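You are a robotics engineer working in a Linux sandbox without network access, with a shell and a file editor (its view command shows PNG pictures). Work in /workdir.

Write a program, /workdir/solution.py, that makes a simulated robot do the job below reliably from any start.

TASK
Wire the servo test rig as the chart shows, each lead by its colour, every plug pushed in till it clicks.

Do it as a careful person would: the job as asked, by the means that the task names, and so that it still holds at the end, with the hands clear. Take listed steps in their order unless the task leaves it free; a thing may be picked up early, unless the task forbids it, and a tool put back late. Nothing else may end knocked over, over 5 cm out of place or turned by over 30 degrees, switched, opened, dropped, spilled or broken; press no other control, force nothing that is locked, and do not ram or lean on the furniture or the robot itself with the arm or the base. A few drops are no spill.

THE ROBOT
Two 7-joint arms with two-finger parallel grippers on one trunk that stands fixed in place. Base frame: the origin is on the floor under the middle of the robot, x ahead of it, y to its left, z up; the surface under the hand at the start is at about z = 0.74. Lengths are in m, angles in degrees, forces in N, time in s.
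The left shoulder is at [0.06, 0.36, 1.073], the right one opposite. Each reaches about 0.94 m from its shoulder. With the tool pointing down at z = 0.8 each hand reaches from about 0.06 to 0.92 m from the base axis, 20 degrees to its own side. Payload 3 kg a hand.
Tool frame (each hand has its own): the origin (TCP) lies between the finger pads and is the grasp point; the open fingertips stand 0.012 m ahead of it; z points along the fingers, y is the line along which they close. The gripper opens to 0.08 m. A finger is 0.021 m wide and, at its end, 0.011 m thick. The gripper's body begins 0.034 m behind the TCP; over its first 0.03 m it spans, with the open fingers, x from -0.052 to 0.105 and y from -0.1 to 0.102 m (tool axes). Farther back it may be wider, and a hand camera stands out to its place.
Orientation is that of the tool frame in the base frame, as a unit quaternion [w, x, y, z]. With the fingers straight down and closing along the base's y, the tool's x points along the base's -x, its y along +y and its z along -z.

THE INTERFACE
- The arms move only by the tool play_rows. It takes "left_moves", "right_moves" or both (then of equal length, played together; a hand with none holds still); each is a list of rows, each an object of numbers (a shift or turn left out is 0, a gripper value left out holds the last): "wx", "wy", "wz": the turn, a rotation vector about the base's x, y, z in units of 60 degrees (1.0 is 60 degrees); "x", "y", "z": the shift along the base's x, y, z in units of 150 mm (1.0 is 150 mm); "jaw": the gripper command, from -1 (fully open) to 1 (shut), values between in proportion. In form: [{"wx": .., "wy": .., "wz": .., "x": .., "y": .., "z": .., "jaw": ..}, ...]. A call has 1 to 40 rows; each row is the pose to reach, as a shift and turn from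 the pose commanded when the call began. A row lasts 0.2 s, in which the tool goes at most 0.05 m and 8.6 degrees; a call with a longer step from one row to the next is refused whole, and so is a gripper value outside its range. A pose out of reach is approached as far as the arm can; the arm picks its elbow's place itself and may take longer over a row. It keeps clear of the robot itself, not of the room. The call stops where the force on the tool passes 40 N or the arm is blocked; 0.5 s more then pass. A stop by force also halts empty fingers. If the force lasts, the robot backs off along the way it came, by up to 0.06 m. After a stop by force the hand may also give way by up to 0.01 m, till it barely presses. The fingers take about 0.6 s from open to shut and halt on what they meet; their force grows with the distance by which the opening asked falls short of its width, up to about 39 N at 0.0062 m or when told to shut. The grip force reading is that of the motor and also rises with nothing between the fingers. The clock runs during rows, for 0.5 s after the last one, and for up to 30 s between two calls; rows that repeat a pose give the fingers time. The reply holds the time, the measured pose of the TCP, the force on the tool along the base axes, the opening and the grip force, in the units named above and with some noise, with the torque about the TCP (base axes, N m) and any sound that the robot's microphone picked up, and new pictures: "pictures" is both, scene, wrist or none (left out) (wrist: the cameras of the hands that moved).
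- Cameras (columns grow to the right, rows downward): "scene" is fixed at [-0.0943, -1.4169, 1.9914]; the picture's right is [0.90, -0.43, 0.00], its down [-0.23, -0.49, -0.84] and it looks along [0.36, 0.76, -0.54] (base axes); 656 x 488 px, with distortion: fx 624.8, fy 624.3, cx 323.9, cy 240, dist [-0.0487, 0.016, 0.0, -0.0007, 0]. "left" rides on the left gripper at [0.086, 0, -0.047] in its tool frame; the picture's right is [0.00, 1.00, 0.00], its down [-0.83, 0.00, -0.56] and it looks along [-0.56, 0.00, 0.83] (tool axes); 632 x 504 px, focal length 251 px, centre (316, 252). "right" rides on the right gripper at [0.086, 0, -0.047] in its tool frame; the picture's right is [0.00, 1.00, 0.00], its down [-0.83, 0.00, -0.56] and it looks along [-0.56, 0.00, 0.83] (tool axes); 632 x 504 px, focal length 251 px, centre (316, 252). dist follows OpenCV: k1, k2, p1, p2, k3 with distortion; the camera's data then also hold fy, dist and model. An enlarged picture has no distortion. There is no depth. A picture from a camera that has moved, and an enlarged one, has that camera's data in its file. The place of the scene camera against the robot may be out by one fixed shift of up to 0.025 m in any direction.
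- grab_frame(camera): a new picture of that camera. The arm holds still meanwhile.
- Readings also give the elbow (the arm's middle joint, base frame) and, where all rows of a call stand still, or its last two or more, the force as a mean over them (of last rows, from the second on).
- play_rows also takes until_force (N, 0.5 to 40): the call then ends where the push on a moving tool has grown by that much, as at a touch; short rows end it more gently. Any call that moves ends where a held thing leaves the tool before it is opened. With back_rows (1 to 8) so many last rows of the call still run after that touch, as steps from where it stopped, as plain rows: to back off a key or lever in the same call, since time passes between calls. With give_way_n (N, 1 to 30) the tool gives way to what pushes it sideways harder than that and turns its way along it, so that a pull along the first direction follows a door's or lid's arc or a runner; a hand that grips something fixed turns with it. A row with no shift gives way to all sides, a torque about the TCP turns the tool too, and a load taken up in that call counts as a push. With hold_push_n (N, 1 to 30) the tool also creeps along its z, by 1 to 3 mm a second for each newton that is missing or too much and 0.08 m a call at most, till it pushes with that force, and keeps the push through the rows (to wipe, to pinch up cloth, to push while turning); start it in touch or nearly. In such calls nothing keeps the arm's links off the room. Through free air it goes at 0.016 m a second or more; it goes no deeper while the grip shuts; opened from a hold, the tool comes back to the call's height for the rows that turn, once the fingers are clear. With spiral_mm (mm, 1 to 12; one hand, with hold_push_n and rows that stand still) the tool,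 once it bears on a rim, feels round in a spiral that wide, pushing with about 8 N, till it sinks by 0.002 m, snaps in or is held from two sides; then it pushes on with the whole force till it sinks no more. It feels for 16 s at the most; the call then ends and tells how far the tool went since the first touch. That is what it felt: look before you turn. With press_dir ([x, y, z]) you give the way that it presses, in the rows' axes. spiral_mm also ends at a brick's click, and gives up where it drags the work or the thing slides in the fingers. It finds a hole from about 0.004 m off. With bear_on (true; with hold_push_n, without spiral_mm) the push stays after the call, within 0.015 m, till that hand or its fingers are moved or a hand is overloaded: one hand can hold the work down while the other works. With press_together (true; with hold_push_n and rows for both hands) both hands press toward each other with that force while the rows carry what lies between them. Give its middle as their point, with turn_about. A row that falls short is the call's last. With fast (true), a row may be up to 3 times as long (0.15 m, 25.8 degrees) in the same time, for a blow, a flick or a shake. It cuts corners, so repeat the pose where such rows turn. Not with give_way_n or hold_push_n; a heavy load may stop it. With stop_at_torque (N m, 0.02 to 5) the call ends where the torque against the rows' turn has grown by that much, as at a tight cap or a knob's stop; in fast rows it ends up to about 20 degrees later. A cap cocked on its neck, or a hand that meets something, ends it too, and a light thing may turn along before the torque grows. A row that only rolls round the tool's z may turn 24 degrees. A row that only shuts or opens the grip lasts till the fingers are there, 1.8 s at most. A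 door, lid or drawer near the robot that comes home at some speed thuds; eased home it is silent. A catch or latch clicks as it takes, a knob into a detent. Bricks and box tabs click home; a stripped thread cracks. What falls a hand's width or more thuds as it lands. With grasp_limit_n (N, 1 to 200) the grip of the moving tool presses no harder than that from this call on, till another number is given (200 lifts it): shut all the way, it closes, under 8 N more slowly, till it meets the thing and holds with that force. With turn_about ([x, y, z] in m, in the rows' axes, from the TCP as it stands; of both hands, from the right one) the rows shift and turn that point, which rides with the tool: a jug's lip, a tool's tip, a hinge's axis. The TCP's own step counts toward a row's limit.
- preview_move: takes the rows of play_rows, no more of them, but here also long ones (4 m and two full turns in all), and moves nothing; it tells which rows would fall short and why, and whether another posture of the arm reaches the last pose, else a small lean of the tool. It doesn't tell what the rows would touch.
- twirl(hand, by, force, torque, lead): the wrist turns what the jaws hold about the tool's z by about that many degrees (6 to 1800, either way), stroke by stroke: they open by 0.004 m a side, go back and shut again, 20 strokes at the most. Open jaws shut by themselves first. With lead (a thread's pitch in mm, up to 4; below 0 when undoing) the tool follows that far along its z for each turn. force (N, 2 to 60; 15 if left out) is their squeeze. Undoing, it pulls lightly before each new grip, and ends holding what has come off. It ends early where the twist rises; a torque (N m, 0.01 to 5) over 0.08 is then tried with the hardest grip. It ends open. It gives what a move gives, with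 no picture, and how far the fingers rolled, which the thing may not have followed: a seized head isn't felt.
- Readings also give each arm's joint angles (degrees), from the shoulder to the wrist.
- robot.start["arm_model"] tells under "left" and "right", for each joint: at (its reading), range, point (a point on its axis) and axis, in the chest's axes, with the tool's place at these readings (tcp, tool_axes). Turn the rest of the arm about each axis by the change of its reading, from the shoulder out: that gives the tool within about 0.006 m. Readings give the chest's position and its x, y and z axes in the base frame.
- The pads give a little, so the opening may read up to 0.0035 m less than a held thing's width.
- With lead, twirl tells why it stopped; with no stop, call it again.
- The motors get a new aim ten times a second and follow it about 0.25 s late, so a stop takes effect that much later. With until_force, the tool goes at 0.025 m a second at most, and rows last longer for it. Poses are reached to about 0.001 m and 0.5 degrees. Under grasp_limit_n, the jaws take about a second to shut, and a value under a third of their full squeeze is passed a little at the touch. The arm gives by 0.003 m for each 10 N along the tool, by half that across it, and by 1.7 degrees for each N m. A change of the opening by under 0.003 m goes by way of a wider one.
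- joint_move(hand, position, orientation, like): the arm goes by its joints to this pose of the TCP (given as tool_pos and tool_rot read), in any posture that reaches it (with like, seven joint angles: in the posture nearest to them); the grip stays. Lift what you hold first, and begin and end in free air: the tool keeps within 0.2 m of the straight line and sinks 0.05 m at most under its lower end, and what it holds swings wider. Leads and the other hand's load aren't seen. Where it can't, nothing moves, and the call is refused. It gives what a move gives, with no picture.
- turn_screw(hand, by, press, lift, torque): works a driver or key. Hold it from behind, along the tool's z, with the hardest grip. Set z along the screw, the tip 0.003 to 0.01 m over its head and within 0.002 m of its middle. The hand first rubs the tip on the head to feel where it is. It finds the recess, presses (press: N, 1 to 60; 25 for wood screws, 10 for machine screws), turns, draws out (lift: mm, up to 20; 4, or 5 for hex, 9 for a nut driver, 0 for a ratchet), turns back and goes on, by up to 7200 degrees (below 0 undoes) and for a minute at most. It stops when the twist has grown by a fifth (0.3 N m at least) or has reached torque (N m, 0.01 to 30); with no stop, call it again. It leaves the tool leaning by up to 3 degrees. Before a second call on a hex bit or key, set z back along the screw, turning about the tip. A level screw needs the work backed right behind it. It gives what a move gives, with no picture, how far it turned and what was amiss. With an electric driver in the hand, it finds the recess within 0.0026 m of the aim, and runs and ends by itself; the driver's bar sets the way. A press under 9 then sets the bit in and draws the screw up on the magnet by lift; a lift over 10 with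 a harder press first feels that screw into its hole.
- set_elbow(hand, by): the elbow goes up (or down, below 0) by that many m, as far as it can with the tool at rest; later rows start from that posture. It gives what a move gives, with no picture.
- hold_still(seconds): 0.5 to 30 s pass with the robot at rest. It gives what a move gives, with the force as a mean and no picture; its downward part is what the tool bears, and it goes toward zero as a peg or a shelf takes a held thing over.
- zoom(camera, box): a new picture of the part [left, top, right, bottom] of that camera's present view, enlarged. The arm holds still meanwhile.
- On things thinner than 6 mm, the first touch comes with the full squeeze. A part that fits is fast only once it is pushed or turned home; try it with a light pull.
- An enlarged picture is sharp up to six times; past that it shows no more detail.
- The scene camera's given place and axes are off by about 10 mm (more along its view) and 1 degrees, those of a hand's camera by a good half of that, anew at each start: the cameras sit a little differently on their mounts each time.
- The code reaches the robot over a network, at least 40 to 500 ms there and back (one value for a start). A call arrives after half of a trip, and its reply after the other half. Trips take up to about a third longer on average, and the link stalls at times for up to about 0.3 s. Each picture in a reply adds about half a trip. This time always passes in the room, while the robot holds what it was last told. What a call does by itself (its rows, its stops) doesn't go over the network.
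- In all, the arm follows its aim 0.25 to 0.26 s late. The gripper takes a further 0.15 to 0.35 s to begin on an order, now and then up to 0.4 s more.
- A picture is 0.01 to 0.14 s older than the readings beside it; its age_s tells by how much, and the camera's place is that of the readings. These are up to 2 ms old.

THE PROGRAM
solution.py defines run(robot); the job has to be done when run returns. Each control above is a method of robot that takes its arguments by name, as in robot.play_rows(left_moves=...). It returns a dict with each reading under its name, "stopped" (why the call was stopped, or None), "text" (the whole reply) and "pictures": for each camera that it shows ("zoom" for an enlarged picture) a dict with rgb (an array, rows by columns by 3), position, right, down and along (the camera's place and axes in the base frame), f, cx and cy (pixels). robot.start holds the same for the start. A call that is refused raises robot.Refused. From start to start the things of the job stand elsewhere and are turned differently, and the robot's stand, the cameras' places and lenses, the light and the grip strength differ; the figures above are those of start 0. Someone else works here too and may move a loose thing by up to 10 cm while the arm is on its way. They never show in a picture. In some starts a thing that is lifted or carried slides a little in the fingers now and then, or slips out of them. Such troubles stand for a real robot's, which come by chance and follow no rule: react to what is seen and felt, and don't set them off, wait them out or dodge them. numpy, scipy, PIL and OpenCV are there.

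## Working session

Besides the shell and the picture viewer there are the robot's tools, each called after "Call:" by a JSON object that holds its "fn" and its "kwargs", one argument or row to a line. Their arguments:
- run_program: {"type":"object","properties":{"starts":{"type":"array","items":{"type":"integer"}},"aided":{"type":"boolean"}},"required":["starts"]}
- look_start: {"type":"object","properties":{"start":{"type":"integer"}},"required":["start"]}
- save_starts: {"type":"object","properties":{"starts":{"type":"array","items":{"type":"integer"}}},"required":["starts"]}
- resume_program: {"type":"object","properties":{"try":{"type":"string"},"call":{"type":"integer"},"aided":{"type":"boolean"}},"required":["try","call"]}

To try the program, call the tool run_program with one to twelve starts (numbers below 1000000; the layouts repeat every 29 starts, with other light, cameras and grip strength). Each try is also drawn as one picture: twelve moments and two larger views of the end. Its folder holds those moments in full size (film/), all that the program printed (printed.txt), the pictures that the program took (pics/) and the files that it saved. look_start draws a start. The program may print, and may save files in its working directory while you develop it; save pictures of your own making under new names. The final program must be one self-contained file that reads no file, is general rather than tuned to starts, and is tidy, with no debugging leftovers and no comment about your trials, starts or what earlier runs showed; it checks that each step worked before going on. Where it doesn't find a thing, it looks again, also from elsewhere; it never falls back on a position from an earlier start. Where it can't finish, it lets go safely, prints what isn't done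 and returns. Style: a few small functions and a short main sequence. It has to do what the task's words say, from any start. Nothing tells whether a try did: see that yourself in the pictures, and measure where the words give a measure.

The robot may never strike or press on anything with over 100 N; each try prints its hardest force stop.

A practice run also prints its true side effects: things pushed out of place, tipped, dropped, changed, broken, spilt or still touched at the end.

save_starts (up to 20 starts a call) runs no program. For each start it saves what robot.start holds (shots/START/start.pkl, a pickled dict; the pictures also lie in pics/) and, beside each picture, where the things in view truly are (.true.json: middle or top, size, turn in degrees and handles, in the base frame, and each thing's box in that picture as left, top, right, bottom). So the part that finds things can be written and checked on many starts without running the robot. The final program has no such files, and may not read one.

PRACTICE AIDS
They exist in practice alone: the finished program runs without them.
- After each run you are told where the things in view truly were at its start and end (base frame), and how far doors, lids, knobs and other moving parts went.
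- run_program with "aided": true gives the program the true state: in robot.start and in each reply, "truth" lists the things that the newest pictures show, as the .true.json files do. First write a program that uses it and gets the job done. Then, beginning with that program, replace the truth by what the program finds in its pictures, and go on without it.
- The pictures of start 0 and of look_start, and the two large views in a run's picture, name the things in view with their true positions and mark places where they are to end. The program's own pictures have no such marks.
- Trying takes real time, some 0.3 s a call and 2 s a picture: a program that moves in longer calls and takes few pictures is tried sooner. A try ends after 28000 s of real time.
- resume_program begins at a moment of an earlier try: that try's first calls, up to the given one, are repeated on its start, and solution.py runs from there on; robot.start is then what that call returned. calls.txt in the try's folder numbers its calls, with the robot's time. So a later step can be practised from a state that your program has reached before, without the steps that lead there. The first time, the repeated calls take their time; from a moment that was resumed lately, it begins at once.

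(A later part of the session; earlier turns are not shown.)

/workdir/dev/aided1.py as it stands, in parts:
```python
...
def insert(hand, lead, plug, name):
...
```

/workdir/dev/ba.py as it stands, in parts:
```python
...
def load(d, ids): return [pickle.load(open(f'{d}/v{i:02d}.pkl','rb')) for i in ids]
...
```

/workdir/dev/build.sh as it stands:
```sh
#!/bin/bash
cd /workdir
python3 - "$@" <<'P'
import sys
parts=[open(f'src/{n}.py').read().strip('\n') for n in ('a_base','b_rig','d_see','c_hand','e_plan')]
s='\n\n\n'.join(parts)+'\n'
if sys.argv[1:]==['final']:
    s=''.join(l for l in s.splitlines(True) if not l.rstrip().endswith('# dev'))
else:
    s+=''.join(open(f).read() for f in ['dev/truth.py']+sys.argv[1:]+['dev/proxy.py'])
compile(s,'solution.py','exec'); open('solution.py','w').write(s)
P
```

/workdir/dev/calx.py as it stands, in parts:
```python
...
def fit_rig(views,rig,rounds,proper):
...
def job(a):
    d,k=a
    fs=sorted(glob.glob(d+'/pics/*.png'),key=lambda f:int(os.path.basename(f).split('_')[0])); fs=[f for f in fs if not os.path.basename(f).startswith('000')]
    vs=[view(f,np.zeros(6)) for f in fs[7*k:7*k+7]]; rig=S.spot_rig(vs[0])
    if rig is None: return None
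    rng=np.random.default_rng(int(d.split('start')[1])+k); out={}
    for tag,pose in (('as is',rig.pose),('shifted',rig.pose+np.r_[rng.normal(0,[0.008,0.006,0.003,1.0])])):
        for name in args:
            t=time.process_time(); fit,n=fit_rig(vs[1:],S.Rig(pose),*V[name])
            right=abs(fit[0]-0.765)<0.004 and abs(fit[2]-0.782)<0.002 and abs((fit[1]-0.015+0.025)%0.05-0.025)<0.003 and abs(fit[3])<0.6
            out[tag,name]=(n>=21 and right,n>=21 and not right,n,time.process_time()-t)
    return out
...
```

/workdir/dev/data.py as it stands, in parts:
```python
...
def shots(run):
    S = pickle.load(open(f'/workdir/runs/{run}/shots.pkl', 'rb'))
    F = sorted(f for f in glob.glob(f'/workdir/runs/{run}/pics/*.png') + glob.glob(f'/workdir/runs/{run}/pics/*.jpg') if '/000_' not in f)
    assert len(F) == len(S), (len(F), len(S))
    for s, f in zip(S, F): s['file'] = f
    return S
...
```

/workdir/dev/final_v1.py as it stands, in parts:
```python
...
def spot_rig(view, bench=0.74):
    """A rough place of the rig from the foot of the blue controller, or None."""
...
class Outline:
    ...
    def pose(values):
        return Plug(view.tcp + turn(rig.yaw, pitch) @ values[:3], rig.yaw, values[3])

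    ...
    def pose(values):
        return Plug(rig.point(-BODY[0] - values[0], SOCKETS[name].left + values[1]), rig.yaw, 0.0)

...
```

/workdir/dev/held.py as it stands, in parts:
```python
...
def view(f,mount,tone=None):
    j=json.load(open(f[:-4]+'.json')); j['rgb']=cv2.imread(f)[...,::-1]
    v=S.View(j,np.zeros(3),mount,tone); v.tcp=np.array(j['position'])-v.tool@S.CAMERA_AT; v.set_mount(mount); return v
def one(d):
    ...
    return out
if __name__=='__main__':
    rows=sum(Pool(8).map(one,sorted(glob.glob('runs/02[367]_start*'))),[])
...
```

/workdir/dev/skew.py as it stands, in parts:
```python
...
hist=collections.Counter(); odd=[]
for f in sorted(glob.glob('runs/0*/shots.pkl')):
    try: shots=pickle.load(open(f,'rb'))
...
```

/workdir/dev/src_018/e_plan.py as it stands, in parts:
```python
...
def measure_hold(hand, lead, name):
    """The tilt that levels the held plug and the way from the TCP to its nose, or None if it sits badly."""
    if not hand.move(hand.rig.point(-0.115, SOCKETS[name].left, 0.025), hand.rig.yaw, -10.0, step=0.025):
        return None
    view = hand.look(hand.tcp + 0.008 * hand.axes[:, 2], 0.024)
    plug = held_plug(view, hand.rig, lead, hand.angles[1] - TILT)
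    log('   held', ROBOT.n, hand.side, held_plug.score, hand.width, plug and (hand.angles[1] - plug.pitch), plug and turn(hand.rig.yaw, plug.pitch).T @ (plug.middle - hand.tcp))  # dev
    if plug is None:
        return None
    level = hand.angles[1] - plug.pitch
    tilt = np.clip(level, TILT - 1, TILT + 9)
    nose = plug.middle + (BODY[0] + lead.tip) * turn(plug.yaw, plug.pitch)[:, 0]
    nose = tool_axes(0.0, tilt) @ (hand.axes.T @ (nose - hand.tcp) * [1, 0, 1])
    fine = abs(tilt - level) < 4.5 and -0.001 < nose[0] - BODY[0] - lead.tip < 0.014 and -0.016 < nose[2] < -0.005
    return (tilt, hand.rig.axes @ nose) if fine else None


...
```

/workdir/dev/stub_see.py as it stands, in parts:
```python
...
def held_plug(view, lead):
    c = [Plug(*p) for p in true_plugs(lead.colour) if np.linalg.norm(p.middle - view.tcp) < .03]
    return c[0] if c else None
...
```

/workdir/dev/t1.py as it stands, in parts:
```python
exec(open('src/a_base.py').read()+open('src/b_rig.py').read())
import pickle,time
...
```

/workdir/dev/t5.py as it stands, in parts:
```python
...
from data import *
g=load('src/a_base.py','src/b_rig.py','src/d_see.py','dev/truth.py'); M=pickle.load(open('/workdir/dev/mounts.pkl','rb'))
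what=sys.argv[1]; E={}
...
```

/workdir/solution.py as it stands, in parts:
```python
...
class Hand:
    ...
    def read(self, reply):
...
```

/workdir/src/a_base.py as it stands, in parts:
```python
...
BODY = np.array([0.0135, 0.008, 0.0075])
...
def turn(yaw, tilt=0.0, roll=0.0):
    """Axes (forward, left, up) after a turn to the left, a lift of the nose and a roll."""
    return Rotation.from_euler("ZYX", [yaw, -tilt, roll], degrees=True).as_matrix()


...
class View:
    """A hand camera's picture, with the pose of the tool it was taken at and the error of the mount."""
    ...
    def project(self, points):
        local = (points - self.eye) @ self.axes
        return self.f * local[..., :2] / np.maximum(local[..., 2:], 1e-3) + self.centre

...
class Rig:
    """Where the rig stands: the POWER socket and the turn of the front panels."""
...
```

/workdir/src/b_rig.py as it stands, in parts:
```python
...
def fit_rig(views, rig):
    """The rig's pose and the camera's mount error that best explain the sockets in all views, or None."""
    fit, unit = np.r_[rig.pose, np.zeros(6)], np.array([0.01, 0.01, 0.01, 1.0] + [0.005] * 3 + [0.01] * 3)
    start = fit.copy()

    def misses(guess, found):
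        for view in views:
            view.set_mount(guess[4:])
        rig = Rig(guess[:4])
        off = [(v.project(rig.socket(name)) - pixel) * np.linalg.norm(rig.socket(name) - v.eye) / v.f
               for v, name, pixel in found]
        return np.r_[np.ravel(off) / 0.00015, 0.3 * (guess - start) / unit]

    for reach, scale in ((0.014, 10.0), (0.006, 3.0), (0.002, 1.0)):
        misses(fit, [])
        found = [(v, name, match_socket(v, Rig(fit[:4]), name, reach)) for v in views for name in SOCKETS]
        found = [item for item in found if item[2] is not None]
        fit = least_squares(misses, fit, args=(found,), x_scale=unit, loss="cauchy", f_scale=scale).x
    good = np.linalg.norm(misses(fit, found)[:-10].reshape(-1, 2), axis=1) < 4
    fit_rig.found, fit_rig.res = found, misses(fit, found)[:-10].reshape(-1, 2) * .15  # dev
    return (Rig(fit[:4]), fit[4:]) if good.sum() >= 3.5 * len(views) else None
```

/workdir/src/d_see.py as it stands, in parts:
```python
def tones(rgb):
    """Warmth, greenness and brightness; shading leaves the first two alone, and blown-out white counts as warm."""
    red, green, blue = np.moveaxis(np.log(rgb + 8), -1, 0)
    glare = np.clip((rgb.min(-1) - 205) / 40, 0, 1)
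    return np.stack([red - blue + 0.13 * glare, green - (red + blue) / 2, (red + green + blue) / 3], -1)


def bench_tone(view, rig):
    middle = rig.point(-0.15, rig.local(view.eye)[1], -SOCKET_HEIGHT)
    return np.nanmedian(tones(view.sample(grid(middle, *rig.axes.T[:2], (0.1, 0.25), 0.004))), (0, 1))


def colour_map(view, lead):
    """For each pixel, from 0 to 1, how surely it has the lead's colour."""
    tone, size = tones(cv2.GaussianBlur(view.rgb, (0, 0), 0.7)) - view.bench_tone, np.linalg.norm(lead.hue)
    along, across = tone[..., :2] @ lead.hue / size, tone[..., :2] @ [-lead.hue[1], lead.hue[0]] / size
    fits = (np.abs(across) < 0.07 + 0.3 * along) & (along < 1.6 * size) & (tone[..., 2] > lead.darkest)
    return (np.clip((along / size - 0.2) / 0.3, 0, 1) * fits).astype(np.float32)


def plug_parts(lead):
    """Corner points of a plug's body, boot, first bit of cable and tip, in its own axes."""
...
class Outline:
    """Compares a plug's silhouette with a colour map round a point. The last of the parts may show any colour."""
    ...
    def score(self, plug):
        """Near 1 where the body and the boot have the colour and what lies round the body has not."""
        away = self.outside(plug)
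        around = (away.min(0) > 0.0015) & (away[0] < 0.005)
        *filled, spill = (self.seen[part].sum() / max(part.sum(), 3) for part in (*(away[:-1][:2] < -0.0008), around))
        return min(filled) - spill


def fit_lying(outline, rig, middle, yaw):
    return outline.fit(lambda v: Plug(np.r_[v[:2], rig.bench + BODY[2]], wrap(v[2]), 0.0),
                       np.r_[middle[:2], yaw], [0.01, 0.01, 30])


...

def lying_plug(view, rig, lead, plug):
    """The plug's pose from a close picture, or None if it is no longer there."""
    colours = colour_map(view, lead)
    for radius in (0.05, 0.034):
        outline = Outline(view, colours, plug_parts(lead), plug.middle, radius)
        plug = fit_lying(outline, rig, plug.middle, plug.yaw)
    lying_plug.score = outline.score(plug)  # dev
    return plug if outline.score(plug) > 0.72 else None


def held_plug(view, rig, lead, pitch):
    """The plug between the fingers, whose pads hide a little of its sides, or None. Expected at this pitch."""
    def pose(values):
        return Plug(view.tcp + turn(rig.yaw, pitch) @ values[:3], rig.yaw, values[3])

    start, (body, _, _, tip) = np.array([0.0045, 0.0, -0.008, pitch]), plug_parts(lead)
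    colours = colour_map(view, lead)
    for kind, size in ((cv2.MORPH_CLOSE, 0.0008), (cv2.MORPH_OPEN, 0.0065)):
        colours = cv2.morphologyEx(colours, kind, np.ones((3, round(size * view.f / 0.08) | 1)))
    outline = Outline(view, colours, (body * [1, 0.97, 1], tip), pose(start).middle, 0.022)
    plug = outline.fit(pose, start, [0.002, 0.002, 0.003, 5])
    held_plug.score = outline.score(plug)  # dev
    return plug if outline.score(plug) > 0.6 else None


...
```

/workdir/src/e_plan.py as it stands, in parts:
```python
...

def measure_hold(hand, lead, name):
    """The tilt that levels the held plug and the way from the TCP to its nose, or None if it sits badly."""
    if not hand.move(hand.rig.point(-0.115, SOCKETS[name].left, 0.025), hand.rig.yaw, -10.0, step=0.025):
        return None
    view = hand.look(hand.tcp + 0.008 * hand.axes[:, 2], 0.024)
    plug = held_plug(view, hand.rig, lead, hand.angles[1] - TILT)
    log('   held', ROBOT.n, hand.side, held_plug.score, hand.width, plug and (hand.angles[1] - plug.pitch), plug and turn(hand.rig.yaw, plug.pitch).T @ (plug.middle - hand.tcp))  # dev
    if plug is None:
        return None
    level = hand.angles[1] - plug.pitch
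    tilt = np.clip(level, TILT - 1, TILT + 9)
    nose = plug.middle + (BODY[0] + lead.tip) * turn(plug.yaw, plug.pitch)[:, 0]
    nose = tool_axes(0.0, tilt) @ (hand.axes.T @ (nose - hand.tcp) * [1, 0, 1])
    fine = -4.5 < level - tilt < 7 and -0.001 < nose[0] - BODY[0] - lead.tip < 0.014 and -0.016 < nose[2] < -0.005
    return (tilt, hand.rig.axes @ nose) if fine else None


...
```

```bash
cd /workdir && sed -i 's/\[0.008,0.006,0.003,1.0\]/[0.013,0.011,0.005,2.0]/; s/for tag,pose in ((.as is.,rig.pose),/for tag,pose in (/; s/,2.0\])\])):/,2.0])]),):/' dev/calx.py && grep -n "for tag" dev/calx.py && OMP_NUM_THREADS=1 OPENBLAS_NUM_THREADS=1 python3 dev/calx.py twice wider
cat > dev/spotx.py <<'E'
import sys; sys.argv=['x','dev/final_v1.py']; sys.path.insert(0,'dev')
from held import *
import collections
res=collections.defaultdict(list)
for d in sorted(glob.glob('runs/02[367]_start*')):
    fs=sorted(glob.glob(d+'/pics/*.png'),key=lambda f:int(os.path.basename(f).split('_')[0])); fs=[f for f in fs if not os.path.basename(f).startswith('000')]
    for k in (0,1):
        v=view(fs[7*k],np.zeros(6)); raw=v.rgb.copy()
        for g in (0.55,1,1.4,1.7):
            v.rgb=np.clip(raw*g,0,255); r=S.spot_rig(v)
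            res[k,g].append(np.nan if r is None else r.pose[0]-0.765)
for key,a in res.items():
    a=np.array(a); print(key,'none',np.isnan(a).sum(),'x error mm',(1000*np.nanpercentile(a,[0,50,100])).round())
E
python3 dev/spotx.py
```

```text
29:    for tag,pose in (('shifted',rig.pose+np.r_[rng.normal(0,[0.013,0.011,0.005,2.0])]),):
('shifted', 'twice') ok 61 of 70 wrong 0 fewest [0, 1, 1, 1, 3, 3, 4, 6] cpu 2.1 3.7
('shifted', 'wider') ok 69 of 70 wrong 0 fewest [5, 28, 28, 28, 30, 31, 31, 31] cpu 2.6 4.1
(0, 0.55) none 0 x error mm [-6.  8. 20.]
(0, 1) none 0 x error mm [-6.  8. 20.]
(0, 1.4) none 0 x error mm [-6.  8. 20.]
(0, 1.7) none 0 x error mm [-6.  7. 18.]
(1, 0.55) none 2 x error mm [-6.  6. 16.]
(1, 1) none 2 x error mm [-6.  6. 16.]
(1, 1.4) none 2 x error mm [-6.  6. 16.]
(1, 1.7) none 1 x error mm [-6.  5. 15.]
```

```bash
cd /workdir && grep -n "def fit_rig" -A24 src/b_rig.py && python3 - <<'E'
p='src/b_rig.py'
s=open(p).read()
s=s.replace("def misses(guess, found):","def misses(guess, found, noise):")
s=s.replace("np.ravel(off) / 0.00015, 0.3","np.ravel(off) / noise, 0.3")
s=s.replace("for reach, scale in ((0.014, 10.0), (0.006, 3.0), (0.002, 1.0)):","for reach, noise in ((0.03, 0.0045), (0.018, 0.00225), (0.006, 0.00045), (0.002, 0.00015)):")
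s=s.replace("misses(fit, [])","misses(fit, [], noise)")
s=s.replace('args=(found,), x_scale=unit, loss="cauchy", f_scale=scale)','args=(found, noise), x_scale=unit, loss="cauchy")')
s=s.replace("misses(fit, found)[:-10]","misses(fit, found, noise)[:-10]")
open(p,'w').write(s)
E
dev/build.sh final && cp solution.py dev/cand.py && cp dev/final_v1.py solution.py && diff dev/final_v1.py dev/cand.py; sed -i 's/Pool(8)/Pool(2)/' dev/held.py; OMP_NUM_THREADS=1 OPENBLAS_NUM_THREADS=1 timeout 560 python3 dev/held.py dev/cand.py
```

```text
40:def fit_rig(views, rig):
41-    """The rig's pose and the camera's mount error that best explain the sockets in all views, or None."""
42-    fit, unit = np.r_[rig.pose, np.zeros(6)], np.array([0.01, 0.01, 0.01, 1.0] + [0.005] * 3 + [0.01] * 3)
43-    start = fit.copy()
44-
45-    def misses(guess, found):
46-        for view in views:
47-            view.set_mount(guess[4:])
48-        rig = Rig(guess[:4])
49-        off = [(v.project(rig.socket(name)) - pixel) * np.linalg.norm(rig.socket(name) - v.eye) / v.f
50-               for v, name, pixel in found]
51-        return np.r_[np.ravel(off) / 0.00015, 0.3 * (guess - start) / unit]
52-
53-    for reach, scale in ((0.014, 10.0), (0.006, 3.0), (0.002, 1.0)):
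54-        misses(fit, [])
55-        found = [(v, name, match_socket(v, Rig(fit[:4]), name, reach)) for v in views for name in SOCKETS]
56-        found = [item for item in found if item[2] is not None]
57-        fit = least_squares(misses, fit, args=(found,), x_scale=unit, loss="cauchy", f_scale=scale).x
58-    good = np.linalg.norm(misses(fit, found)[:-10].reshape(-1, 2), axis=1) < 4
59-    fit_rig.found, fit_rig.res = found, misses(fit, found)[:-10].reshape(-1, 2) * .15  # dev
60-    return (Rig(fit[:4]), fit[4:]) if good.sum() >= 3.5 * len(views) else None
61-
62-
161c161
<     def misses(guess, found):
---
>     def misses(guess, found, noise):
167c167
<         return np.r_[np.ravel(off) / 0.00015, 0.3 * (guess - start) / unit]
---
>         return np.r_[np.ravel(off) / noise, 0.3 * (guess - start) / unit]
169,170c169,170
<     for reach, scale in ((0.014, 10.0), (0.006, 3.0), (0.002, 1.0)):
<         misses(fit, [])
---
>     for reach, noise in ((0.03, 0.0045), (0.018, 0.00225), (0.006, 0.00045), (0.002, 0.00015)):
>         misses(fit, [], noise)
173,174c173,174
<         fit = least_squares(misses, fit, args=(found,), x_scale=unit, loss="cauchy", f_scale=scale).x
<     good = np.linalg.norm(misses(fit, found)[:-10].reshape(-1, 2), axis=1) < 4
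---
>         fit = least_squares(misses, fit, args=(found, noise), x_scale=unit, loss="cauchy").x
>     good = np.linalg.norm(misses(fit, found, noise)[:-10].reshape(-1, 2), axis=1) < 4
yellow 75 [13.6 15.7 16.2 16.6 17.  18.4 22.1]
white 72 [10.  12.5 14.2 14.8 15.4 16.  18.6]
green 73 [13.3 14.6 15.3 16.  16.5 23.2 27.2]
red 72 [14.3 15.  16.2 16.7 17.1 17.8 18.7]
('start581', '279', 'green', 'base servo IN', np.float64(27.2), [5.3, 0.1, -11.0])
('start582', '183', 'yellow', 'emergency stop OUT', np.float64(16.2), [3.9, -0.0, -8.4])
('start582', '193', 'yellow', 'emergency stop OUT', np.float64(21.0), [3.8, 0.0, -9.2])
('start583', '210', 'white', 'wrist servo IN', np.float64(18.6), [6.0, -0.2, -9.8])
('start588', '213', 'white', 'wrist servo IN', np.float64(10.0), [3.4, -0.2, -11.4])
('start592', '278', 'green', 'controller BUS', np.float64(22.1), [4.1, -0.1, -8.0])
('start599', '280', 'green', 'base servo IN', np.float64(24.8), [4.1, -0.0, -9.7])
('start599', '286', 'green', 'base servo IN', np.float64(23.2), [4.5, -0.1, -9.6])
('start40612', '275', 'green', 'controller BUS', np.float64(23.2), [2.9, -0.1, -8.2])
('start606', '332', 'red', 'power unit OUT', np.float64(18.7), [0.8, 0.0, -8.2])
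('start608', '208', 'white', 'wrist servo IN', np.float64(11.2), [4.7, 0.3, -9.5])
('start77732', '211', 'yellow', 'emergency stop OUT', np.float64(22.1), [2.7, 0.4, -7.1])
('start77732', '219', 'yellow', 'emergency stop OUT', np.float64(19.2), [2.5, 0.4, -7.6])
('start77732', '225', 'yellow', 'emergency stop OUT', np.float64(19.2), [2.5, 0.4, -7.6])
('start77732', '295', 'green', 'controller BUS', np.float64(23.2), [2.0, -0.1, -8.5])
```

```bash
cd /workdir && cat > dev/held2.py <<'E'
import sys; sys.argv=['x',sys.argv[1]]; sys.path.insert(0,'dev')
from held import *
TIPS = dict(white=.014, green=.014, yellow=.015, red=.011)
def job(d):
    out=[]
    for s in pickle.load(open(d+'/shots.pkl','rb')):
        if 'measure_hold' not in s['who'] or not s['truth'] or s['tone'] is None: continue
        best=None
        for f in glob.glob(d+'/pics/*zoom.json'):
            j=json.load(open(f))
            if np.allclose(j['position'],s['position'],atol=1e-4) and abs(j['f']-s['f'])<0.2 and j['age_s']==s['age_s']: best=f
        t=[t for t in s['truth'] if t['name'].endswith('plug') and 'yaw' in t and np.linalg.norm(np.subtract(t['centre'],s['pos']))<0.025]
        if best is None or not t or abs(t[0]['yaw']+90)>8: continue
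        t=t[0]; lead=[l for l in S.LEADS if t['name'].startswith(l.colour)][0]
        v=S.View(dict(s,rgb=cv2.imread(best[:-5]+'.png')[...,::-1]),s['pos'],s['mount'],s['tone'])
        p=S.held_plug(v,S.Rig(s['rig']),lead,-25.0)
        if p is None: out.append((d[5:],os.path.basename(best)[:3],lead.colour,np.nan,-10-(t['tilt']-90),np.nan)); continue
        tn=np.array(t['centre'])+S.turn(t['yaw']+90,t['tilt']-90)[:,0]*(0.005-lead.tip/2+S.BODY[0]+lead.tip)
        n=p.middle+(S.BODY[0]+lead.tip)*S.turn(p.yaw,p.pitch)[:,0]
        out.append((d[5:],os.path.basename(best)[:3],lead.colour,round(-10-p.pitch,1),-10-(t['tilt']-90),round(1000*((n-tn)@S.turn(0,-25)[:,2]),1)))
    return out
if __name__=='__main__':
    ds=[os.path.dirname(f) for f in sorted(glob.glob('runs/0*/shots.pkl')) if int(f[5:8])>=17]
    rows=sum(Pool(2).map(job,ds,1),[]); pickle.dump(rows,open('dev/held2.pkl','wb'))
    for c in ('yellow','white','green','red'):
        a=np.array([r[3:] for r in rows if r[2]==c],float)
        print(c,len(a),'none',np.isnan(a[:,0]).sum(),'est-true',np.nanpercentile(a[:,0]-a[:,1],[0,5,50,95,100]).round(1),'true',np.percentile(a[:,1],[0,5,50,95,100]),'nose z',np.nanpercentile(a[:,2],[0,5,50,95,100]).round(1))
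    for r in rows:
        if abs(r[3]-16)>3.5 or abs(r[4]-16)>3.5: print(*r)
E
OMP_NUM_THREADS=1 OPENBLAS_NUM_THREADS=1 timeout 560 python3 dev/held2.py dev/cand.py
```

```text
yellow 33 none 0 est-true [0.4 1.  1.8 2.6 3.4] true [14.  14.  15.  15.4 16. ] nose z [-1.9 -1.7 -0.4  0.3  0.6]
white 39 none 0 est-true [-1.8 -1.2  0.   1.3  1.5] true [11.  12.9 15.  15.  16. ] nose z [-1.7 -1.6 -0.6  0.3  1.1]
green 53 none 0 est-true [-0.4 -0.1  1.6 13.8 15.9] true [ 1.  11.6 15.  22.4 23. ] nose z [-10.   -9.2  -1.4   0.3   0.8]
red 41 none 0 est-true [0.5 0.7 1.7 2.8 3.2] true [11. 14. 15. 21. 21.] nose z [-2.1 -1.6 -0.5  0.3  0.4]
021_start0 210 white 12.0 11 -1.1
021_start0 300 green 25.6 21 -3.2
021_start0 322 red 13.6 11 -0.3
021_start0 366 red 23.3 21 -0.4
021_start1 337 green 22.7 16 -4.0
021_start1 374 green 13.1 11 -1.8
021_start15 324 green 23.5 14 -6.7
021_start15 361 green 27.3 15 -9.2
021_start15 369 green 26.9 17 -6.9
021_start15 376 green 26.5 18 -6.4
021_start15 438 red 20.7 19 0.0
021_start19 352 green 29.5 21 -6.5
021_start2 333 green 28.8 21 -6.4
021_start2 396 red 23.3 21 -0.1
021_start26 239 white 11.9 12 -1.2
021_start26 341 green 21.9 13 -5.6
021_start3 314 green 24.5 22 -1.8
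021_start8 260 green 13.2 12 0.8
021_start8 301 green 32.2 20 -7.2
021_start8 323 green 31.9 16 -9.0
021_start8 407 red 23.8 21 -1.6
022_start10 322 green 27.0 15 -8.3
022_start10 329 green 29.0 16 -9.5
022_start10 393 red 20.6 19 -1.2
022_start11 375 green 21.8 11 -6.6
022_start12 275 green 23.3 22 -1.6
022_start12 317 green 23.6 23 -1.4
022_start12 382 red 21.8 21 -0.2
022_start14 309 green 26.9 15 -7.3
022_start14 319 green 31.0 16 -9.3
022_start14 329 green 31.9 16 -10.0
022_start3 301 green 23.4 20 -1.8
022_start6 281 green 2.7 1 -1.1
022_start6 347 green 23.6 23 -1.5
022_start7 318 green 23.4 23 -1.2
```

```bash
cd /workdir && cat > dev/held3.py <<'E'
import sys; sys.argv=['x',sys.argv[1]]; sys.path.insert(0,'dev')
from held import *
def load(d,n):
    f=f'runs/{d}/pics/{n}_zoom'; j=json.load(open(f+'.json'))
    s=[s for s in pickle.load(open(f'runs/{d}/shots.pkl','rb')) if np.allclose(j['position'],s['position'],atol=1e-4) and j['age_s']==s['age_s']][0]
    return S.View(dict(s,rgb=cv2.imread(f+'.png')[...,::-1]),s['pos'],s['mount'],s['tone']),S.Rig(s['rig'])
if __name__=='__main__':
    top,bot=[],[]
    for d,n in (('021_start15',361),('021_start8',323),('022_start14',329),('022_start11',375),('022_start12',317)):
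        v,rig=load(d,n); p=S.held_plug(v,rig,S.GREEN,-25.0); im=v.rgb[...,::-1].astype(np.uint8).copy(); m=cv2.cvtColor((255*S.colour_map(v,S.GREEN)).astype(np.uint8),cv2.COLOR_GRAY2BGR)
        for part in (S.plug_parts(S.GREEN)[0],S.plug_parts(S.GREEN)[3]):
            h=cv2.convexHull(v.project(p.middle+part@S.turn(p.yaw,p.pitch).T).astype(np.int32)); cv2.polylines(m,[h],True,(0,0,255),2)
        top.append(im[40:470,130:500]); bot.append(m[40:470,130:500])
        print([ (S.tones(v.rgb[y,316])-v.bench_tone).round(2).tolist() for y in (260,300,320,340,355)])
    cv2.imwrite('pics/m.png',np.vstack([np.hstack(top),np.hstack(bot)]))
E
python3 dev/held3.py dev/cand.py
```

```text
[[0.009999999776482582, 0.5, -0.7900000214576721], [0.18000000715255737, 0.2800000011920929, -0.5600000023841858], [0.1599999964237213, 0.23999999463558197, -0.6100000143051147], [0.15000000596046448, 0.28999999165534973, -0.550000011920929], [-0.009999999776482582, 0.0, -0.30000001192092896]]
[[-0.05999999865889549, 0.6399999856948853, -1.1799999475479126], [0.12999999523162842, 0.36000001430511475, -0.7799999713897705], [0.10000000149011612, 0.3199999928474426, -0.7099999785423279], [0.15000000596046448, 0.25, -0.7300000190734863], [0.15000000596046448, 0.2800000011920929, -0.6600000262260437]]
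[[-0.05999999865889549, 0.6700000166893005, -0.8399999737739563], [0.18000000715255737, 0.30000001192092896, -0.800000011920929], [0.1599999964237213, 0.3400000035762787, -0.6700000166893005], [0.05000000074505806, 0.18000000715255737, -0.550000011920929], [0.0, 0.009999999776482582, -0.3799999952316284]]
[[-0.11999999731779099, 0.75, -0.9300000071525574], [-0.15000000596046448, 0.7599999904632568, -0.9599999785423279], [-0.14000000059604645, 0.7599999904632568, -1.149999976158142], [-0.05000000074505806, 0.6100000143051147, -0.8600000143051147], [-0.029999999329447746, 0.6100000143051147, -0.6700000166893005]]
[[-0.1899999976158142, 0.7599999904632568, -1.0700000524520874], [-0.03999999910593033, 0.6000000238418579, -0.75], [0.15000000596046448, 0.30000001192092896, -0.5699999928474426], [0.10999999940395355, 0.3199999928474426, -0.7300000190734863], [0.009999999776482582, 0.019999999552965164, -0.3499999940395355]]
```

View /workdir/pics/m.png

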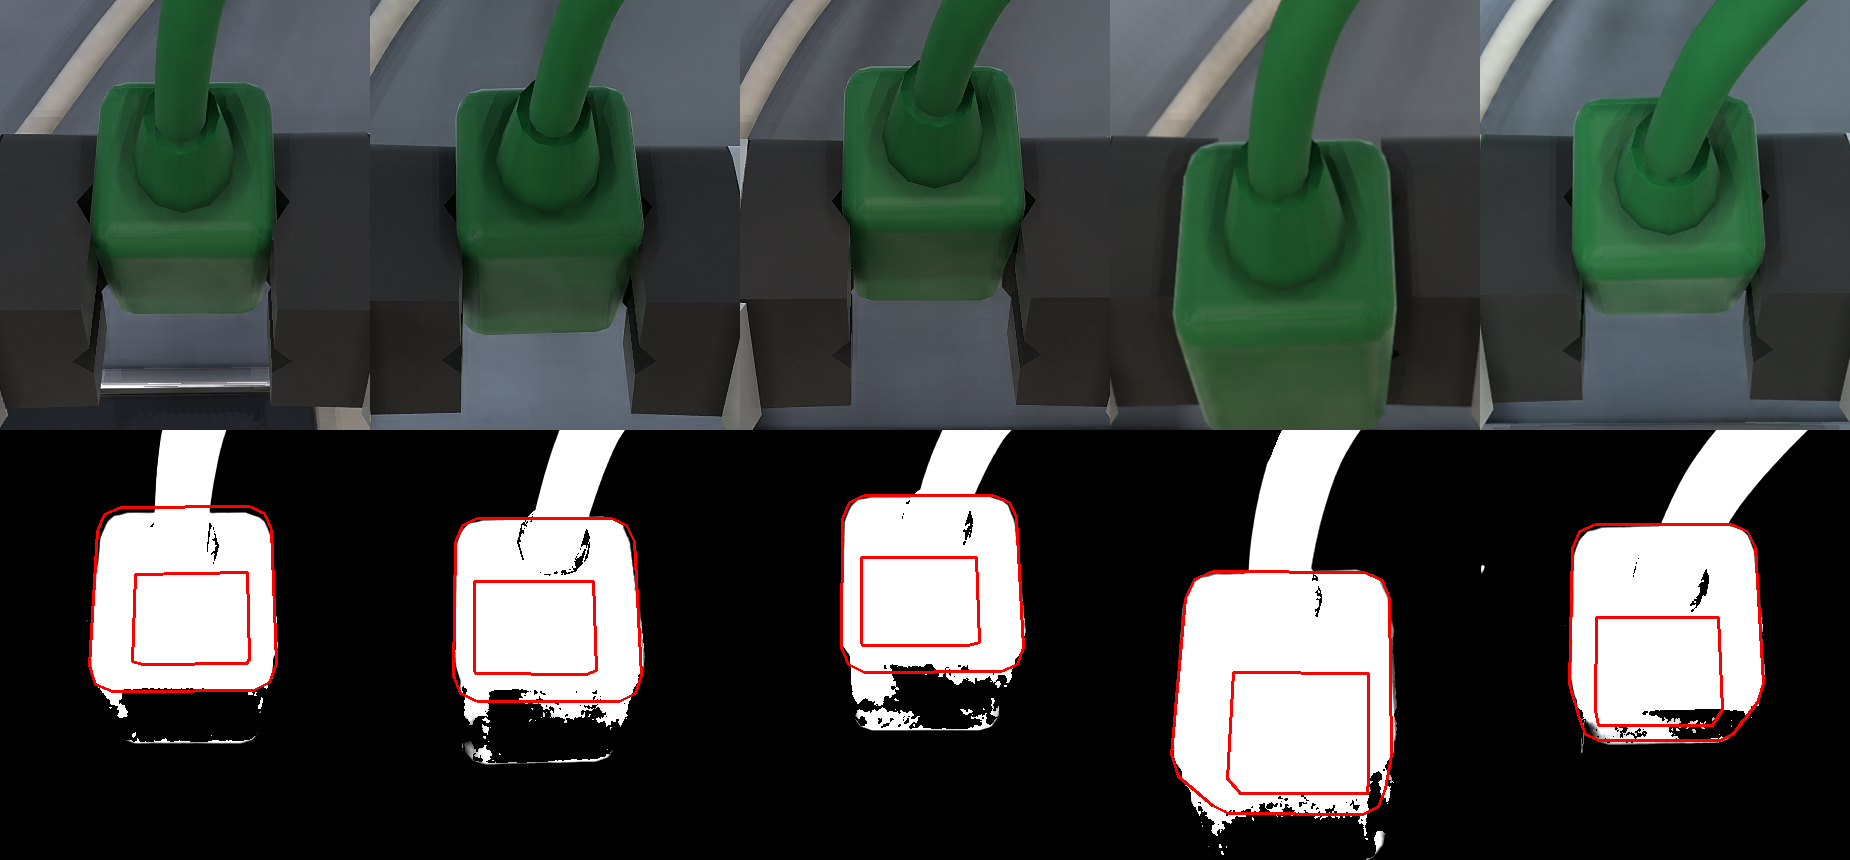

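```bash
cd /workdir && python3 - <<'E'
p='src/d_see.py'
s=open(p).read()
s=s.replace('''def colour_map(view, lead):
    """For each pixel, from 0 to 1, how surely it has the lead's colour."""''','''def colour_map(view, lead, slack=0.07):
    """For each pixel, from 0 to 1, how surely it has the lead's colour. More slack lets a sheen on it pass."""''')
s=s.replace("np.abs(across) < 0.07 + 0.3 * along","np.abs(across) < slack + 0.3 * along")
s=s.replace('''    colours = colour_map(view, lead)
    for kind, size in''','''    colours = colour_map(view, lead, slack=0.25)
    for kind, size in''')
open(p,'w').write(s)
E
dev/build.sh final && cp solution.py dev/cand.py && cp dev/final_v1.py solution.py; grep -n "slack" dev/cand.py; OMP_NUM_THREADS=1 OPENBLAS_NUM_THREADS=1 timeout 560 python3 dev/held2.py dev/cand.py;  OMP_NUM_THREADS=1 OPENBLAS_NUM_THREADS=1 timeout 400 python3 dev/held.py dev/cand.py
```

```text
190:def colour_map(view, lead, slack=0.07):
191:    """For each pixel, from 0 to 1, how surely it has the lead's colour. More slack lets a sheen on it pass."""
194:    fits = (np.abs(across) < slack + 0.3 * along) & (along < 1.6 * size) & (tone[..., 2] > lead.darkest)
292:    colours = colour_map(view, lead, slack=0.25)
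yellow 33 none 0 est-true [0.4 1.  1.8 2.6 3.4] true [14.  14.  15.  15.4 16. ] nose z [-1.9 -1.7 -0.4  0.3  0.6]
white 39 none 0 est-true [-1.8 -1.2  0.   1.3  1.5] true [11.  12.9 15.  15.  16. ] nose z [-1.7 -1.6 -0.6  0.3  1.1]
green 53 none 0 est-true [-2.5 -0.1  1.1  2.   2.1] true [ 1.  11.6 15.  22.4 23. ] nose z [-1.8 -1.5 -0.7  0.5  0.9]
red 41 none 0 est-true [0.5 0.7 1.7 2.8 3.2] true [11. 14. 15. 21. 21.] nose z [-2.1 -1.6 -0.5  0.3  0.4]
021_start0 210 white 12.0 11 -1.1
021_start0 300 green 22.1 21 -1.0
021_start0 322 red 13.6 11 -0.3
021_start0 366 red 23.3 21 -0.4
021_start1 374 green 13.0 11 -1.2
021_start15 376 green 20.1 18 -1.5
021_start15 438 red 20.7 19 0.0
021_start19 352 green 21.5 21 -0.8
021_start2 333 green 22.1 21 -1.5
021_start2 396 red 23.3 21 -0.1
021_start26 239 white 11.9 12 -1.2
021_start3 314 green 23.1 22 -0.5
021_start8 260 green 13.3 12 0.9
021_start8 301 green 21.3 20 -0.0
021_start8 407 red 23.8 21 -1.6
022_start10 393 red 20.6 19 -1.2
022_start11 375 green 12.1 11 -0.2
022_start12 275 green 23.6 22 -1.6
022_start12 317 green 23.3 23 -1.0
022_start12 382 red 21.8 21 -0.2
022_start3 301 green 20.2 20 0.2
022_start6 281 green 2.8 1 -1.0
022_start6 347 green 23.8 23 -1.5
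022_start7 318 green 20.5 23 0.8
yellow 75 [13.6 15.7 16.2 16.6 17.  18.4 22.1]
white 72 [10.  12.5 14.2 14.8 15.4 16.  18.6]
green 73 [13.4 14.8 15.4 16.2 16.5 17.5 23.3]
red 72 [14.3 15.  16.2 16.7 17.1 17.8 18.7]
('start582', '183', 'yellow', 'emergency stop OUT', np.float64(16.2), [3.9, -0.0, -8.4])
('start582', '193', 'yellow', 'emergency stop OUT', np.float64(21.0), [3.8, 0.0, -9.2])
('start583', '210', 'white', 'wrist servo IN', np.float64(18.6), [6.0, -0.2, -9.8])
('start588', '213', 'white', 'wrist servo IN', np.float64(10.0), [3.4, -0.2, -11.4])
('start592', '278', 'green', 'controller BUS', np.float64(22.3), [3.7, -0.1, -7.8])
('start599', '280', 'green', 'base servo IN', np.float64(15.4), [4.0, 0.1, -8.1])
('start599', '286', 'green', 'base servo IN', np.float64(15.5), [4.0, -0.0, -8.1])
('start40612', '275', 'green', 'controller BUS', np.float64(23.3), [2.5, -0.1, -8.0])
('start606', '332', 'red', 'power unit OUT', np.float64(18.7), [0.8, 0.0, -8.2])
('start608', '208', 'white', 'wrist servo IN', np.float64(11.2), [4.7, 0.3, -9.5])
('start77732', '211', 'yellow', 'emergency stop OUT', np.float64(22.1), [2.7, 0.4, -7.1])
('start77732', '219', 'yellow', 'emergency stop OUT', np.float64(19.2), [2.5, 0.4, -7.6])
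('start77732', '225', 'yellow', 'emergency stop OUT', np.float64(19.2), [2.5, 0.4, -7.6])
('start77732', '295', 'green', 'controller BUS', np.float64(23.1), [1.6, -0.1, -8.3])
```

```bash
cd /workdir && cat > dev/held4.py <<'E'
import sys; sys.argv=['x',sys.argv[1]]; sys.path.insert(0,'dev')
from held import *
top,bot=[],[]
for d,n,lead,k in (('027_start77732',211,S.YELLOW,0),('027_start77732',219,S.YELLOW,0),('027_start77732',295,S.GREEN,1),('023_start588',213,S.WHITE,1),('023_start583',210,S.WHITE,1)):
    fs=sorted(glob.glob('runs/'+d+'/pics/*.png'),key=lambda f:int(os.path.basename(f).split('_')[0])); fs=[f for f in fs if not os.path.basename(f).startswith('000')]
    vs=[view(f,np.zeros(6)) for f in fs[7*k:7*k+7]]; rig,m=S.fit_rig(vs[1:],S.spot_rig(vs[0]) or S.Rig([0.765,0.065,0.782,0]))
    v=view(f'runs/{d}/pics/{n}_zoom.png',m,S.bench_tone(vs[0],rig))
    p=S.held_plug(v,rig,lead,-25.0); im=v.rgb[...,::-1].astype(np.uint8).copy(); m=cv2.cvtColor((255*S.colour_map(v,lead,0.25)).astype(np.uint8),cv2.COLOR_GRAY2BGR)
    for part in (S.plug_parts(lead)[0],S.plug_parts(lead)[3]):
        h=cv2.convexHull(v.project(p.middle+part@S.turn(p.yaw,p.pitch).T).astype(np.int32)); cv2.polylines(m,[h],True,(0,0,255),2)
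    top.append(im[60:440,160:470]); bot.append(m[60:440,160:470]); print(d,n,-10-p.pitch,v.bench_tone.round(2),[np.round(S.tones(v.rgb[y,316])-v.bench_tone,2).astype(float).round(2).tolist() for y in (200,260,300,340)])
cv2.imwrite('pics/m.png',np.vstack([np.hstack(top),np.hstack(bot)]))
E
python3 dev/held4.py dev/cand.py
```

```text
027_start77732 211 22.081998093875505 [-0.01 -0.01  5.31] [[2.15, 0.76, -0.73], [1.64, 0.52, -0.64], [1.48, 0.45, -0.72], [1.41, 0.4, -0.61]]
027_start77732 219 19.151810360340374 [-0.01 -0.01  5.31] [[2.12, 0.76, -0.75], [1.64, 0.53, -0.66], [1.45, 0.43, -0.74], [1.41, 0.41, -0.65]]
027_start77732 295 23.053923254546397 [-0.06 -0.01  5.03] [[-0.09, 0.66, -1.02], [-0.09, 0.72, -1.16], [-0.04, 0.65, -0.98], [-0.1, 0.26, -0.75]]
023_start588 213 10.025062305791558 [0.03 0.01 4.9 ] [[0.25, 0.02, -0.12], [0.25, 0.02, -0.21], [0.26, 0.03, -0.41], [0.28, 0.03, -0.18]]
023_start583 210 18.557539564975908 [-0.17 -0.04  4.95] [[0.25, 0.02, -0.04], [0.22, 0.01, 0.11], [0.23, 0.02, -0.14], [0.17, 0.02, -0.14]]
```

View /workdir/pics/m.png

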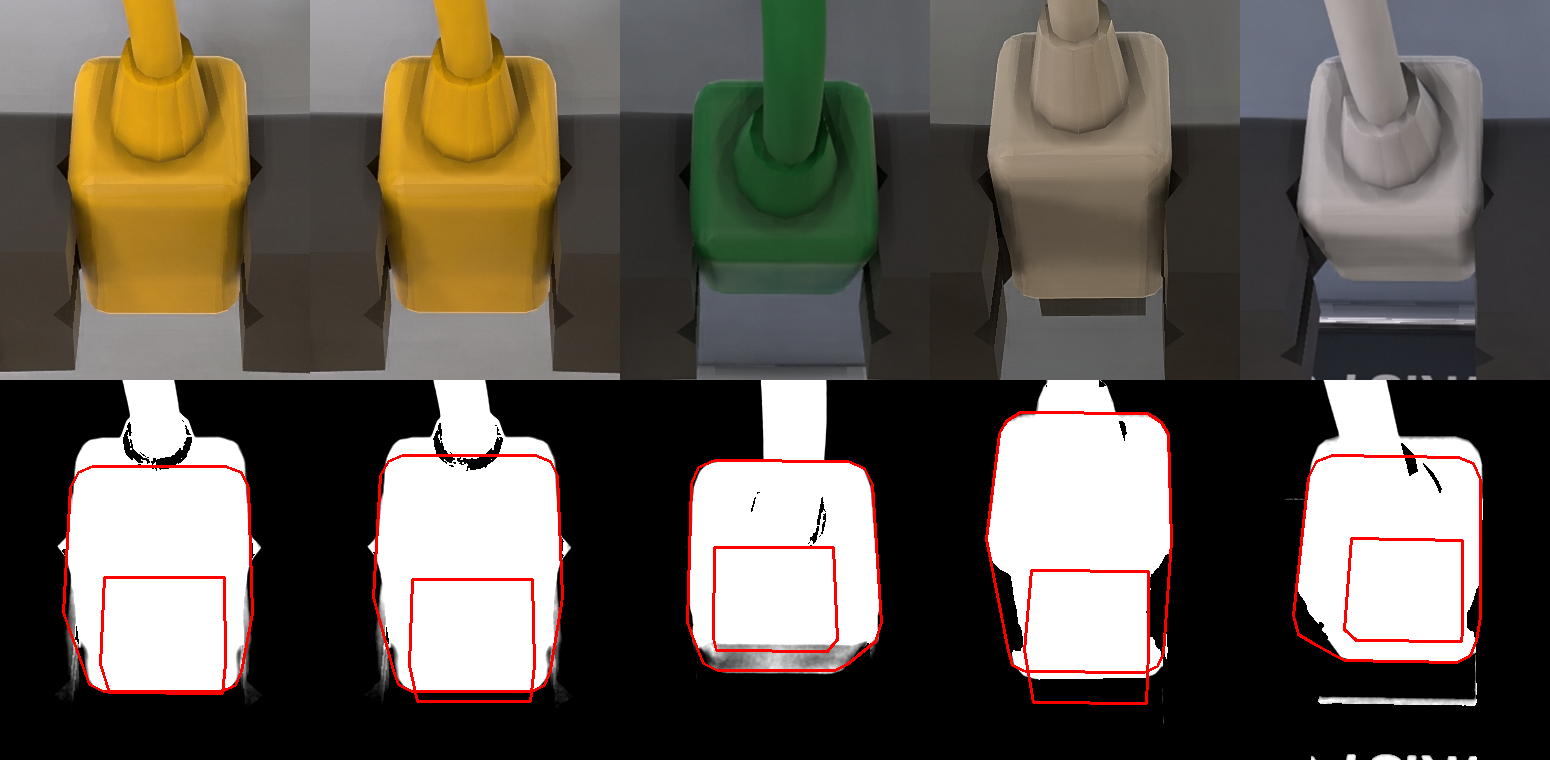

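```bash
cd /workdir && for w in 0.0016 0.0025; do sed "s/(cv2.MORPH_CLOSE, 0.0008)/(cv2.MORPH_CLOSE, $w)/" dev/cand.py > dev/cand_$w.py; echo == $w; OMP_NUM_THREADS=1 OPENBLAS_NUM_THREADS=1 python3 dev/held2.py dev/cand_$w.py | head -4;  OMP_NUM_THREADS=1 OPENBLAS_NUM_THREADS=1 python3 dev/held.py dev/cand_$w.py | sed 's/np.float64//' | cut -c1-90; done
```

```text
== 0.0016
yellow 33 none 0 est-true [0.5 1.1 1.7 2.6 3.4] true [14.  14.  15.  15.4 16. ] nose z [-1.9 -1.6 -0.3  0.4  0.7]
white 39 none 0 est-true [-1.6 -1.4 -0.1  1.3  1.6] true [11.  12.9 15.  15.  16. ] nose z [-1.7 -1.6 -0.6  0.4  1.5]
green 53 none 0 est-true [-2.5 -0.1  1.   2.   2.1] true [ 1.  11.6 15.  22.4 23. ] nose z [-1.7 -1.5 -0.7  0.6  0.9]
red 41 none 0 est-true [0.6 0.7 1.7 2.6 3.2] true [11. 14. 15. 21. 21.] nose z [-2.  -1.3 -0.4  0.4  0.5]
yellow 75 [13.4 15.2 16.1 16.6 17.  17.5 21.1]
white 72 [10.1 12.5 14.4 15.  15.3 15.8 16.4]
green 73 [13.4 14.7 15.4 16.1 16.5 17.4 23.2]
red 72 [14.4 15.1 16.2 16.7 17.  17.7 18.7]
('start582', '183', 'yellow', 'emergency stop OUT', (16.4), [3.4, -0.0, -8.2])
('start582', '193', 'yellow', 'emergency stop OUT', (21.1), [3.5, 0.1, -9.1])
('start588', '213', 'white', 'wrist servo IN', (10.1), [3.3, -0.2, -11.4])
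('start592', '278', 'green', 'controller BUS', (22.2), [3.7, -0.1, -7.8])
('start599', '280', 'green', 'base servo IN', (15.4), [4.0, 0.1, -8.1])
('start599', '286', 'green', 'base servo IN', (15.5), [4.0, -0.0, -8.1])
('start40612', '275', 'green', 'controller BUS', (23.2), [2.4, -0.1, -8.0])
('start606', '332', 'red', 'power unit OUT', (18.7), [0.7, -0.0, -8.2])
('start608', '208', 'white', 'wrist servo IN', (10.8), [4.7, 0.3, -9.4])
('start77732', '295', 'green', 'controller BUS', (23.1), [1.5, -0.1, -8.3])
== 0.0025
yellow 33 none 0 est-true [0.5 1.  1.7 2.5 3.2] true [14.  14.  15.  15.4 16. ] nose z [-1.8 -1.6 -0.3  0.4  0.7]
white 39 none 0 est-true [-1.6 -1.3 -0.1  1.3  1.6] true [11.  12.9 15.  15.  16. ] nose z [-1.7 -1.5 -0.6  0.4  1.5]
green 53 none 0 est-true [-2.5 -0.1  1.   2.   2.1] true [ 1.  11.6 15.  22.4 23. ] nose z [-1.6 -1.5 -0.6  0.6  0.9]
red 41 none 0 est-true [0.4 0.7 1.6 2.6 3.1] true [11. 14. 15. 21. 21.] nose z [-1.9 -1.3 -0.4  0.4  0.6]
yellow 75 [13.4 15.2 16.  16.5 17.  17.4 21. ]
white 72 [10.1 12.4 14.3 15.  15.3 15.8 16.4]
green 73 [13.4 14.7 15.4 16.  16.5 17.4 23.2]
red 72 [14.4 15.  16.1 16.6 16.9 17.7 18.7]
('start582', '183', 'yellow', 'emergency stop OUT', (16.3), [3.3, -0.0, -8.1])
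('start582', '193', 'yellow', 'emergency stop OUT', (21.0), [3.4, 0.0, -9.1])
('start588', '213', 'white', 'wrist servo IN', (10.1), [3.3, -0.2, -11.4])
('start592', '278', 'green', 'controller BUS', (22.2), [3.6, -0.1, -7.8])
('start599', '280', 'green', 'base servo IN', (15.4), [4.0, 0.1, -8.1])
('start599', '286', 'green', 'base servo IN', (15.5), [4.0, -0.0, -8.1])
('start40612', '275', 'green', 'controller BUS', (23.2), [2.4, -0.1, -8.0])
('start606', '332', 'red', 'power unit OUT', (18.7), [0.7, -0.0, -8.1])
('start608', '208', 'white', 'wrist servo IN', (10.7), [4.7, 0.3, -9.4])
('start77732', '295', 'green', 'controller BUS', (23.1), [1.5, -0.1, -8.3])
```

```bash
cd /workdir && python3 - <<'E'
p='src/d_see.py'
s=open(p).read()
s=s.replace("(cv2.MORPH_CLOSE, 0.0008)","(cv2.MORPH_CLOSE, 0.002)")
old=s[s.index("def lying_plug"):s.index("def held_plug")]
new='''def lying_plug(view, rig, lead, plug):
    """The plug's pose from a close picture, or None if it is no longer there. A blown-out one changes nothing."""
    colours, fit = colour_map(view, lead), plug
    for radius in (0.05, 0.034):
        outline = Outline(view, colours, plug_parts(lead), fit.middle, radius)
        fit = fit_lying(outline, rig, fit.middle, fit.yaw)
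    lying_plug.score = outline.score(fit)  # dev
    if outline.score(fit) > 0.72:
        return fit
    return plug if np.median(view.rgb) > 240 else None


'''
s=s.replace(old,new); open(p,'w').write(s)
p='src/e_plan.py'
s=open(p).read()
s=s.replace("fine = -4.5 < level - tilt < 7 and","fine = abs(tilt - level) < 4.5 and"); open(p,'w').write(s)
p='src/b_rig.py'
s=open(p).read()
s=s.replace("misses(fit, found)[:-10].reshape(-1, 2) * .15  # dev","misses(fit, found, noise)[:-10].reshape(-1, 2) * .15  # dev"); open(p,'w').write(s)
E
dev/build.sh final && cp solution.py dev/final_v2.py; awk 'length>120' solution.py; diff dev/final_v1.py solution.py
```

```text
161c161
<     def misses(guess, found):
---
>     def misses(guess, found, noise):
167c167
<         return np.r_[np.ravel(off) / 0.00015, 0.3 * (guess - start) / unit]
---
>         return np.r_[np.ravel(off) / noise, 0.3 * (guess - start) / unit]
169,170c169,170
<     for reach, scale in ((0.014, 10.0), (0.006, 3.0), (0.002, 1.0)):
<         misses(fit, [])
---
>     for reach, noise in ((0.03, 0.0045), (0.018, 0.00225), (0.006, 0.00045), (0.002, 0.00015)):
>         misses(fit, [], noise)
173,174c173,174
<         fit = least_squares(misses, fit, args=(found,), x_scale=unit, loss="cauchy", f_scale=scale).x
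<     good = np.linalg.norm(misses(fit, found)[:-10].reshape(-1, 2), axis=1) < 4
---
>         fit = least_squares(misses, fit, args=(found, noise), x_scale=unit, loss="cauchy").x
>     good = np.linalg.norm(misses(fit, found, noise)[:-10].reshape(-1, 2), axis=1) < 4
190,191c190,191
< def colour_map(view, lead):
<     """For each pixel, from 0 to 1, how surely it has the lead's colour."""
---
> def colour_map(view, lead, slack=0.07):
>     """For each pixel, from 0 to 1, how surely it has the lead's colour. More slack lets a sheen on it pass."""
194c194
<     fits = (np.abs(across) < 0.07 + 0.3 * along) & (along < 1.6 * size) & (tone[..., 2] > lead.darkest)
---
>     fits = (np.abs(across) < slack + 0.3 * along) & (along < 1.6 * size) & (tone[..., 2] > lead.darkest)
278,279c278,279
<     """The plug's pose from a close picture, or None if it is no longer there."""
<     colours = colour_map(view, lead)
---
>     """The plug's pose from a close picture, or None if it is no longer there. A blown-out one changes nothing."""
>     colours, fit = colour_map(view, lead), plug
281,283c281,285
<         outline = Outline(view, colours, plug_parts(lead), plug.middle, radius)
<         plug = fit_lying(outline, rig, plug.middle, plug.yaw)
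<     return plug if outline.score(plug) > 0.72 else None
---
>         outline = Outline(view, colours, plug_parts(lead), fit.middle, radius)
>         fit = fit_lying(outline, rig, fit.middle, fit.yaw)
>     if outline.score(fit) > 0.72:
>         return fit
>     return plug if np.median(view.rgb) > 240 else None
292,293c294,295
<     colours = colour_map(view, lead)
<     for kind, size in ((cv2.MORPH_CLOSE, 0.0008), (cv2.MORPH_OPEN, 0.0065)):
---
>     colours = colour_map(view, lead, slack=0.25)
>     for kind, size in ((cv2.MORPH_CLOSE, 0.002), (cv2.MORPH_OPEN, 0.0065)):
687c689
<     fine = -4.5 < level - tilt < 7 and -0.001 < nose[0] - BODY[0] - lead.tip < 0.014 and -0.016 < nose[2] < -0.005
---
>     fine = abs(tilt - level) < 4.5 and -0.001 < nose[0] - BODY[0] - lead.tip < 0.014 and -0.016 < nose[2] < -0.005
```

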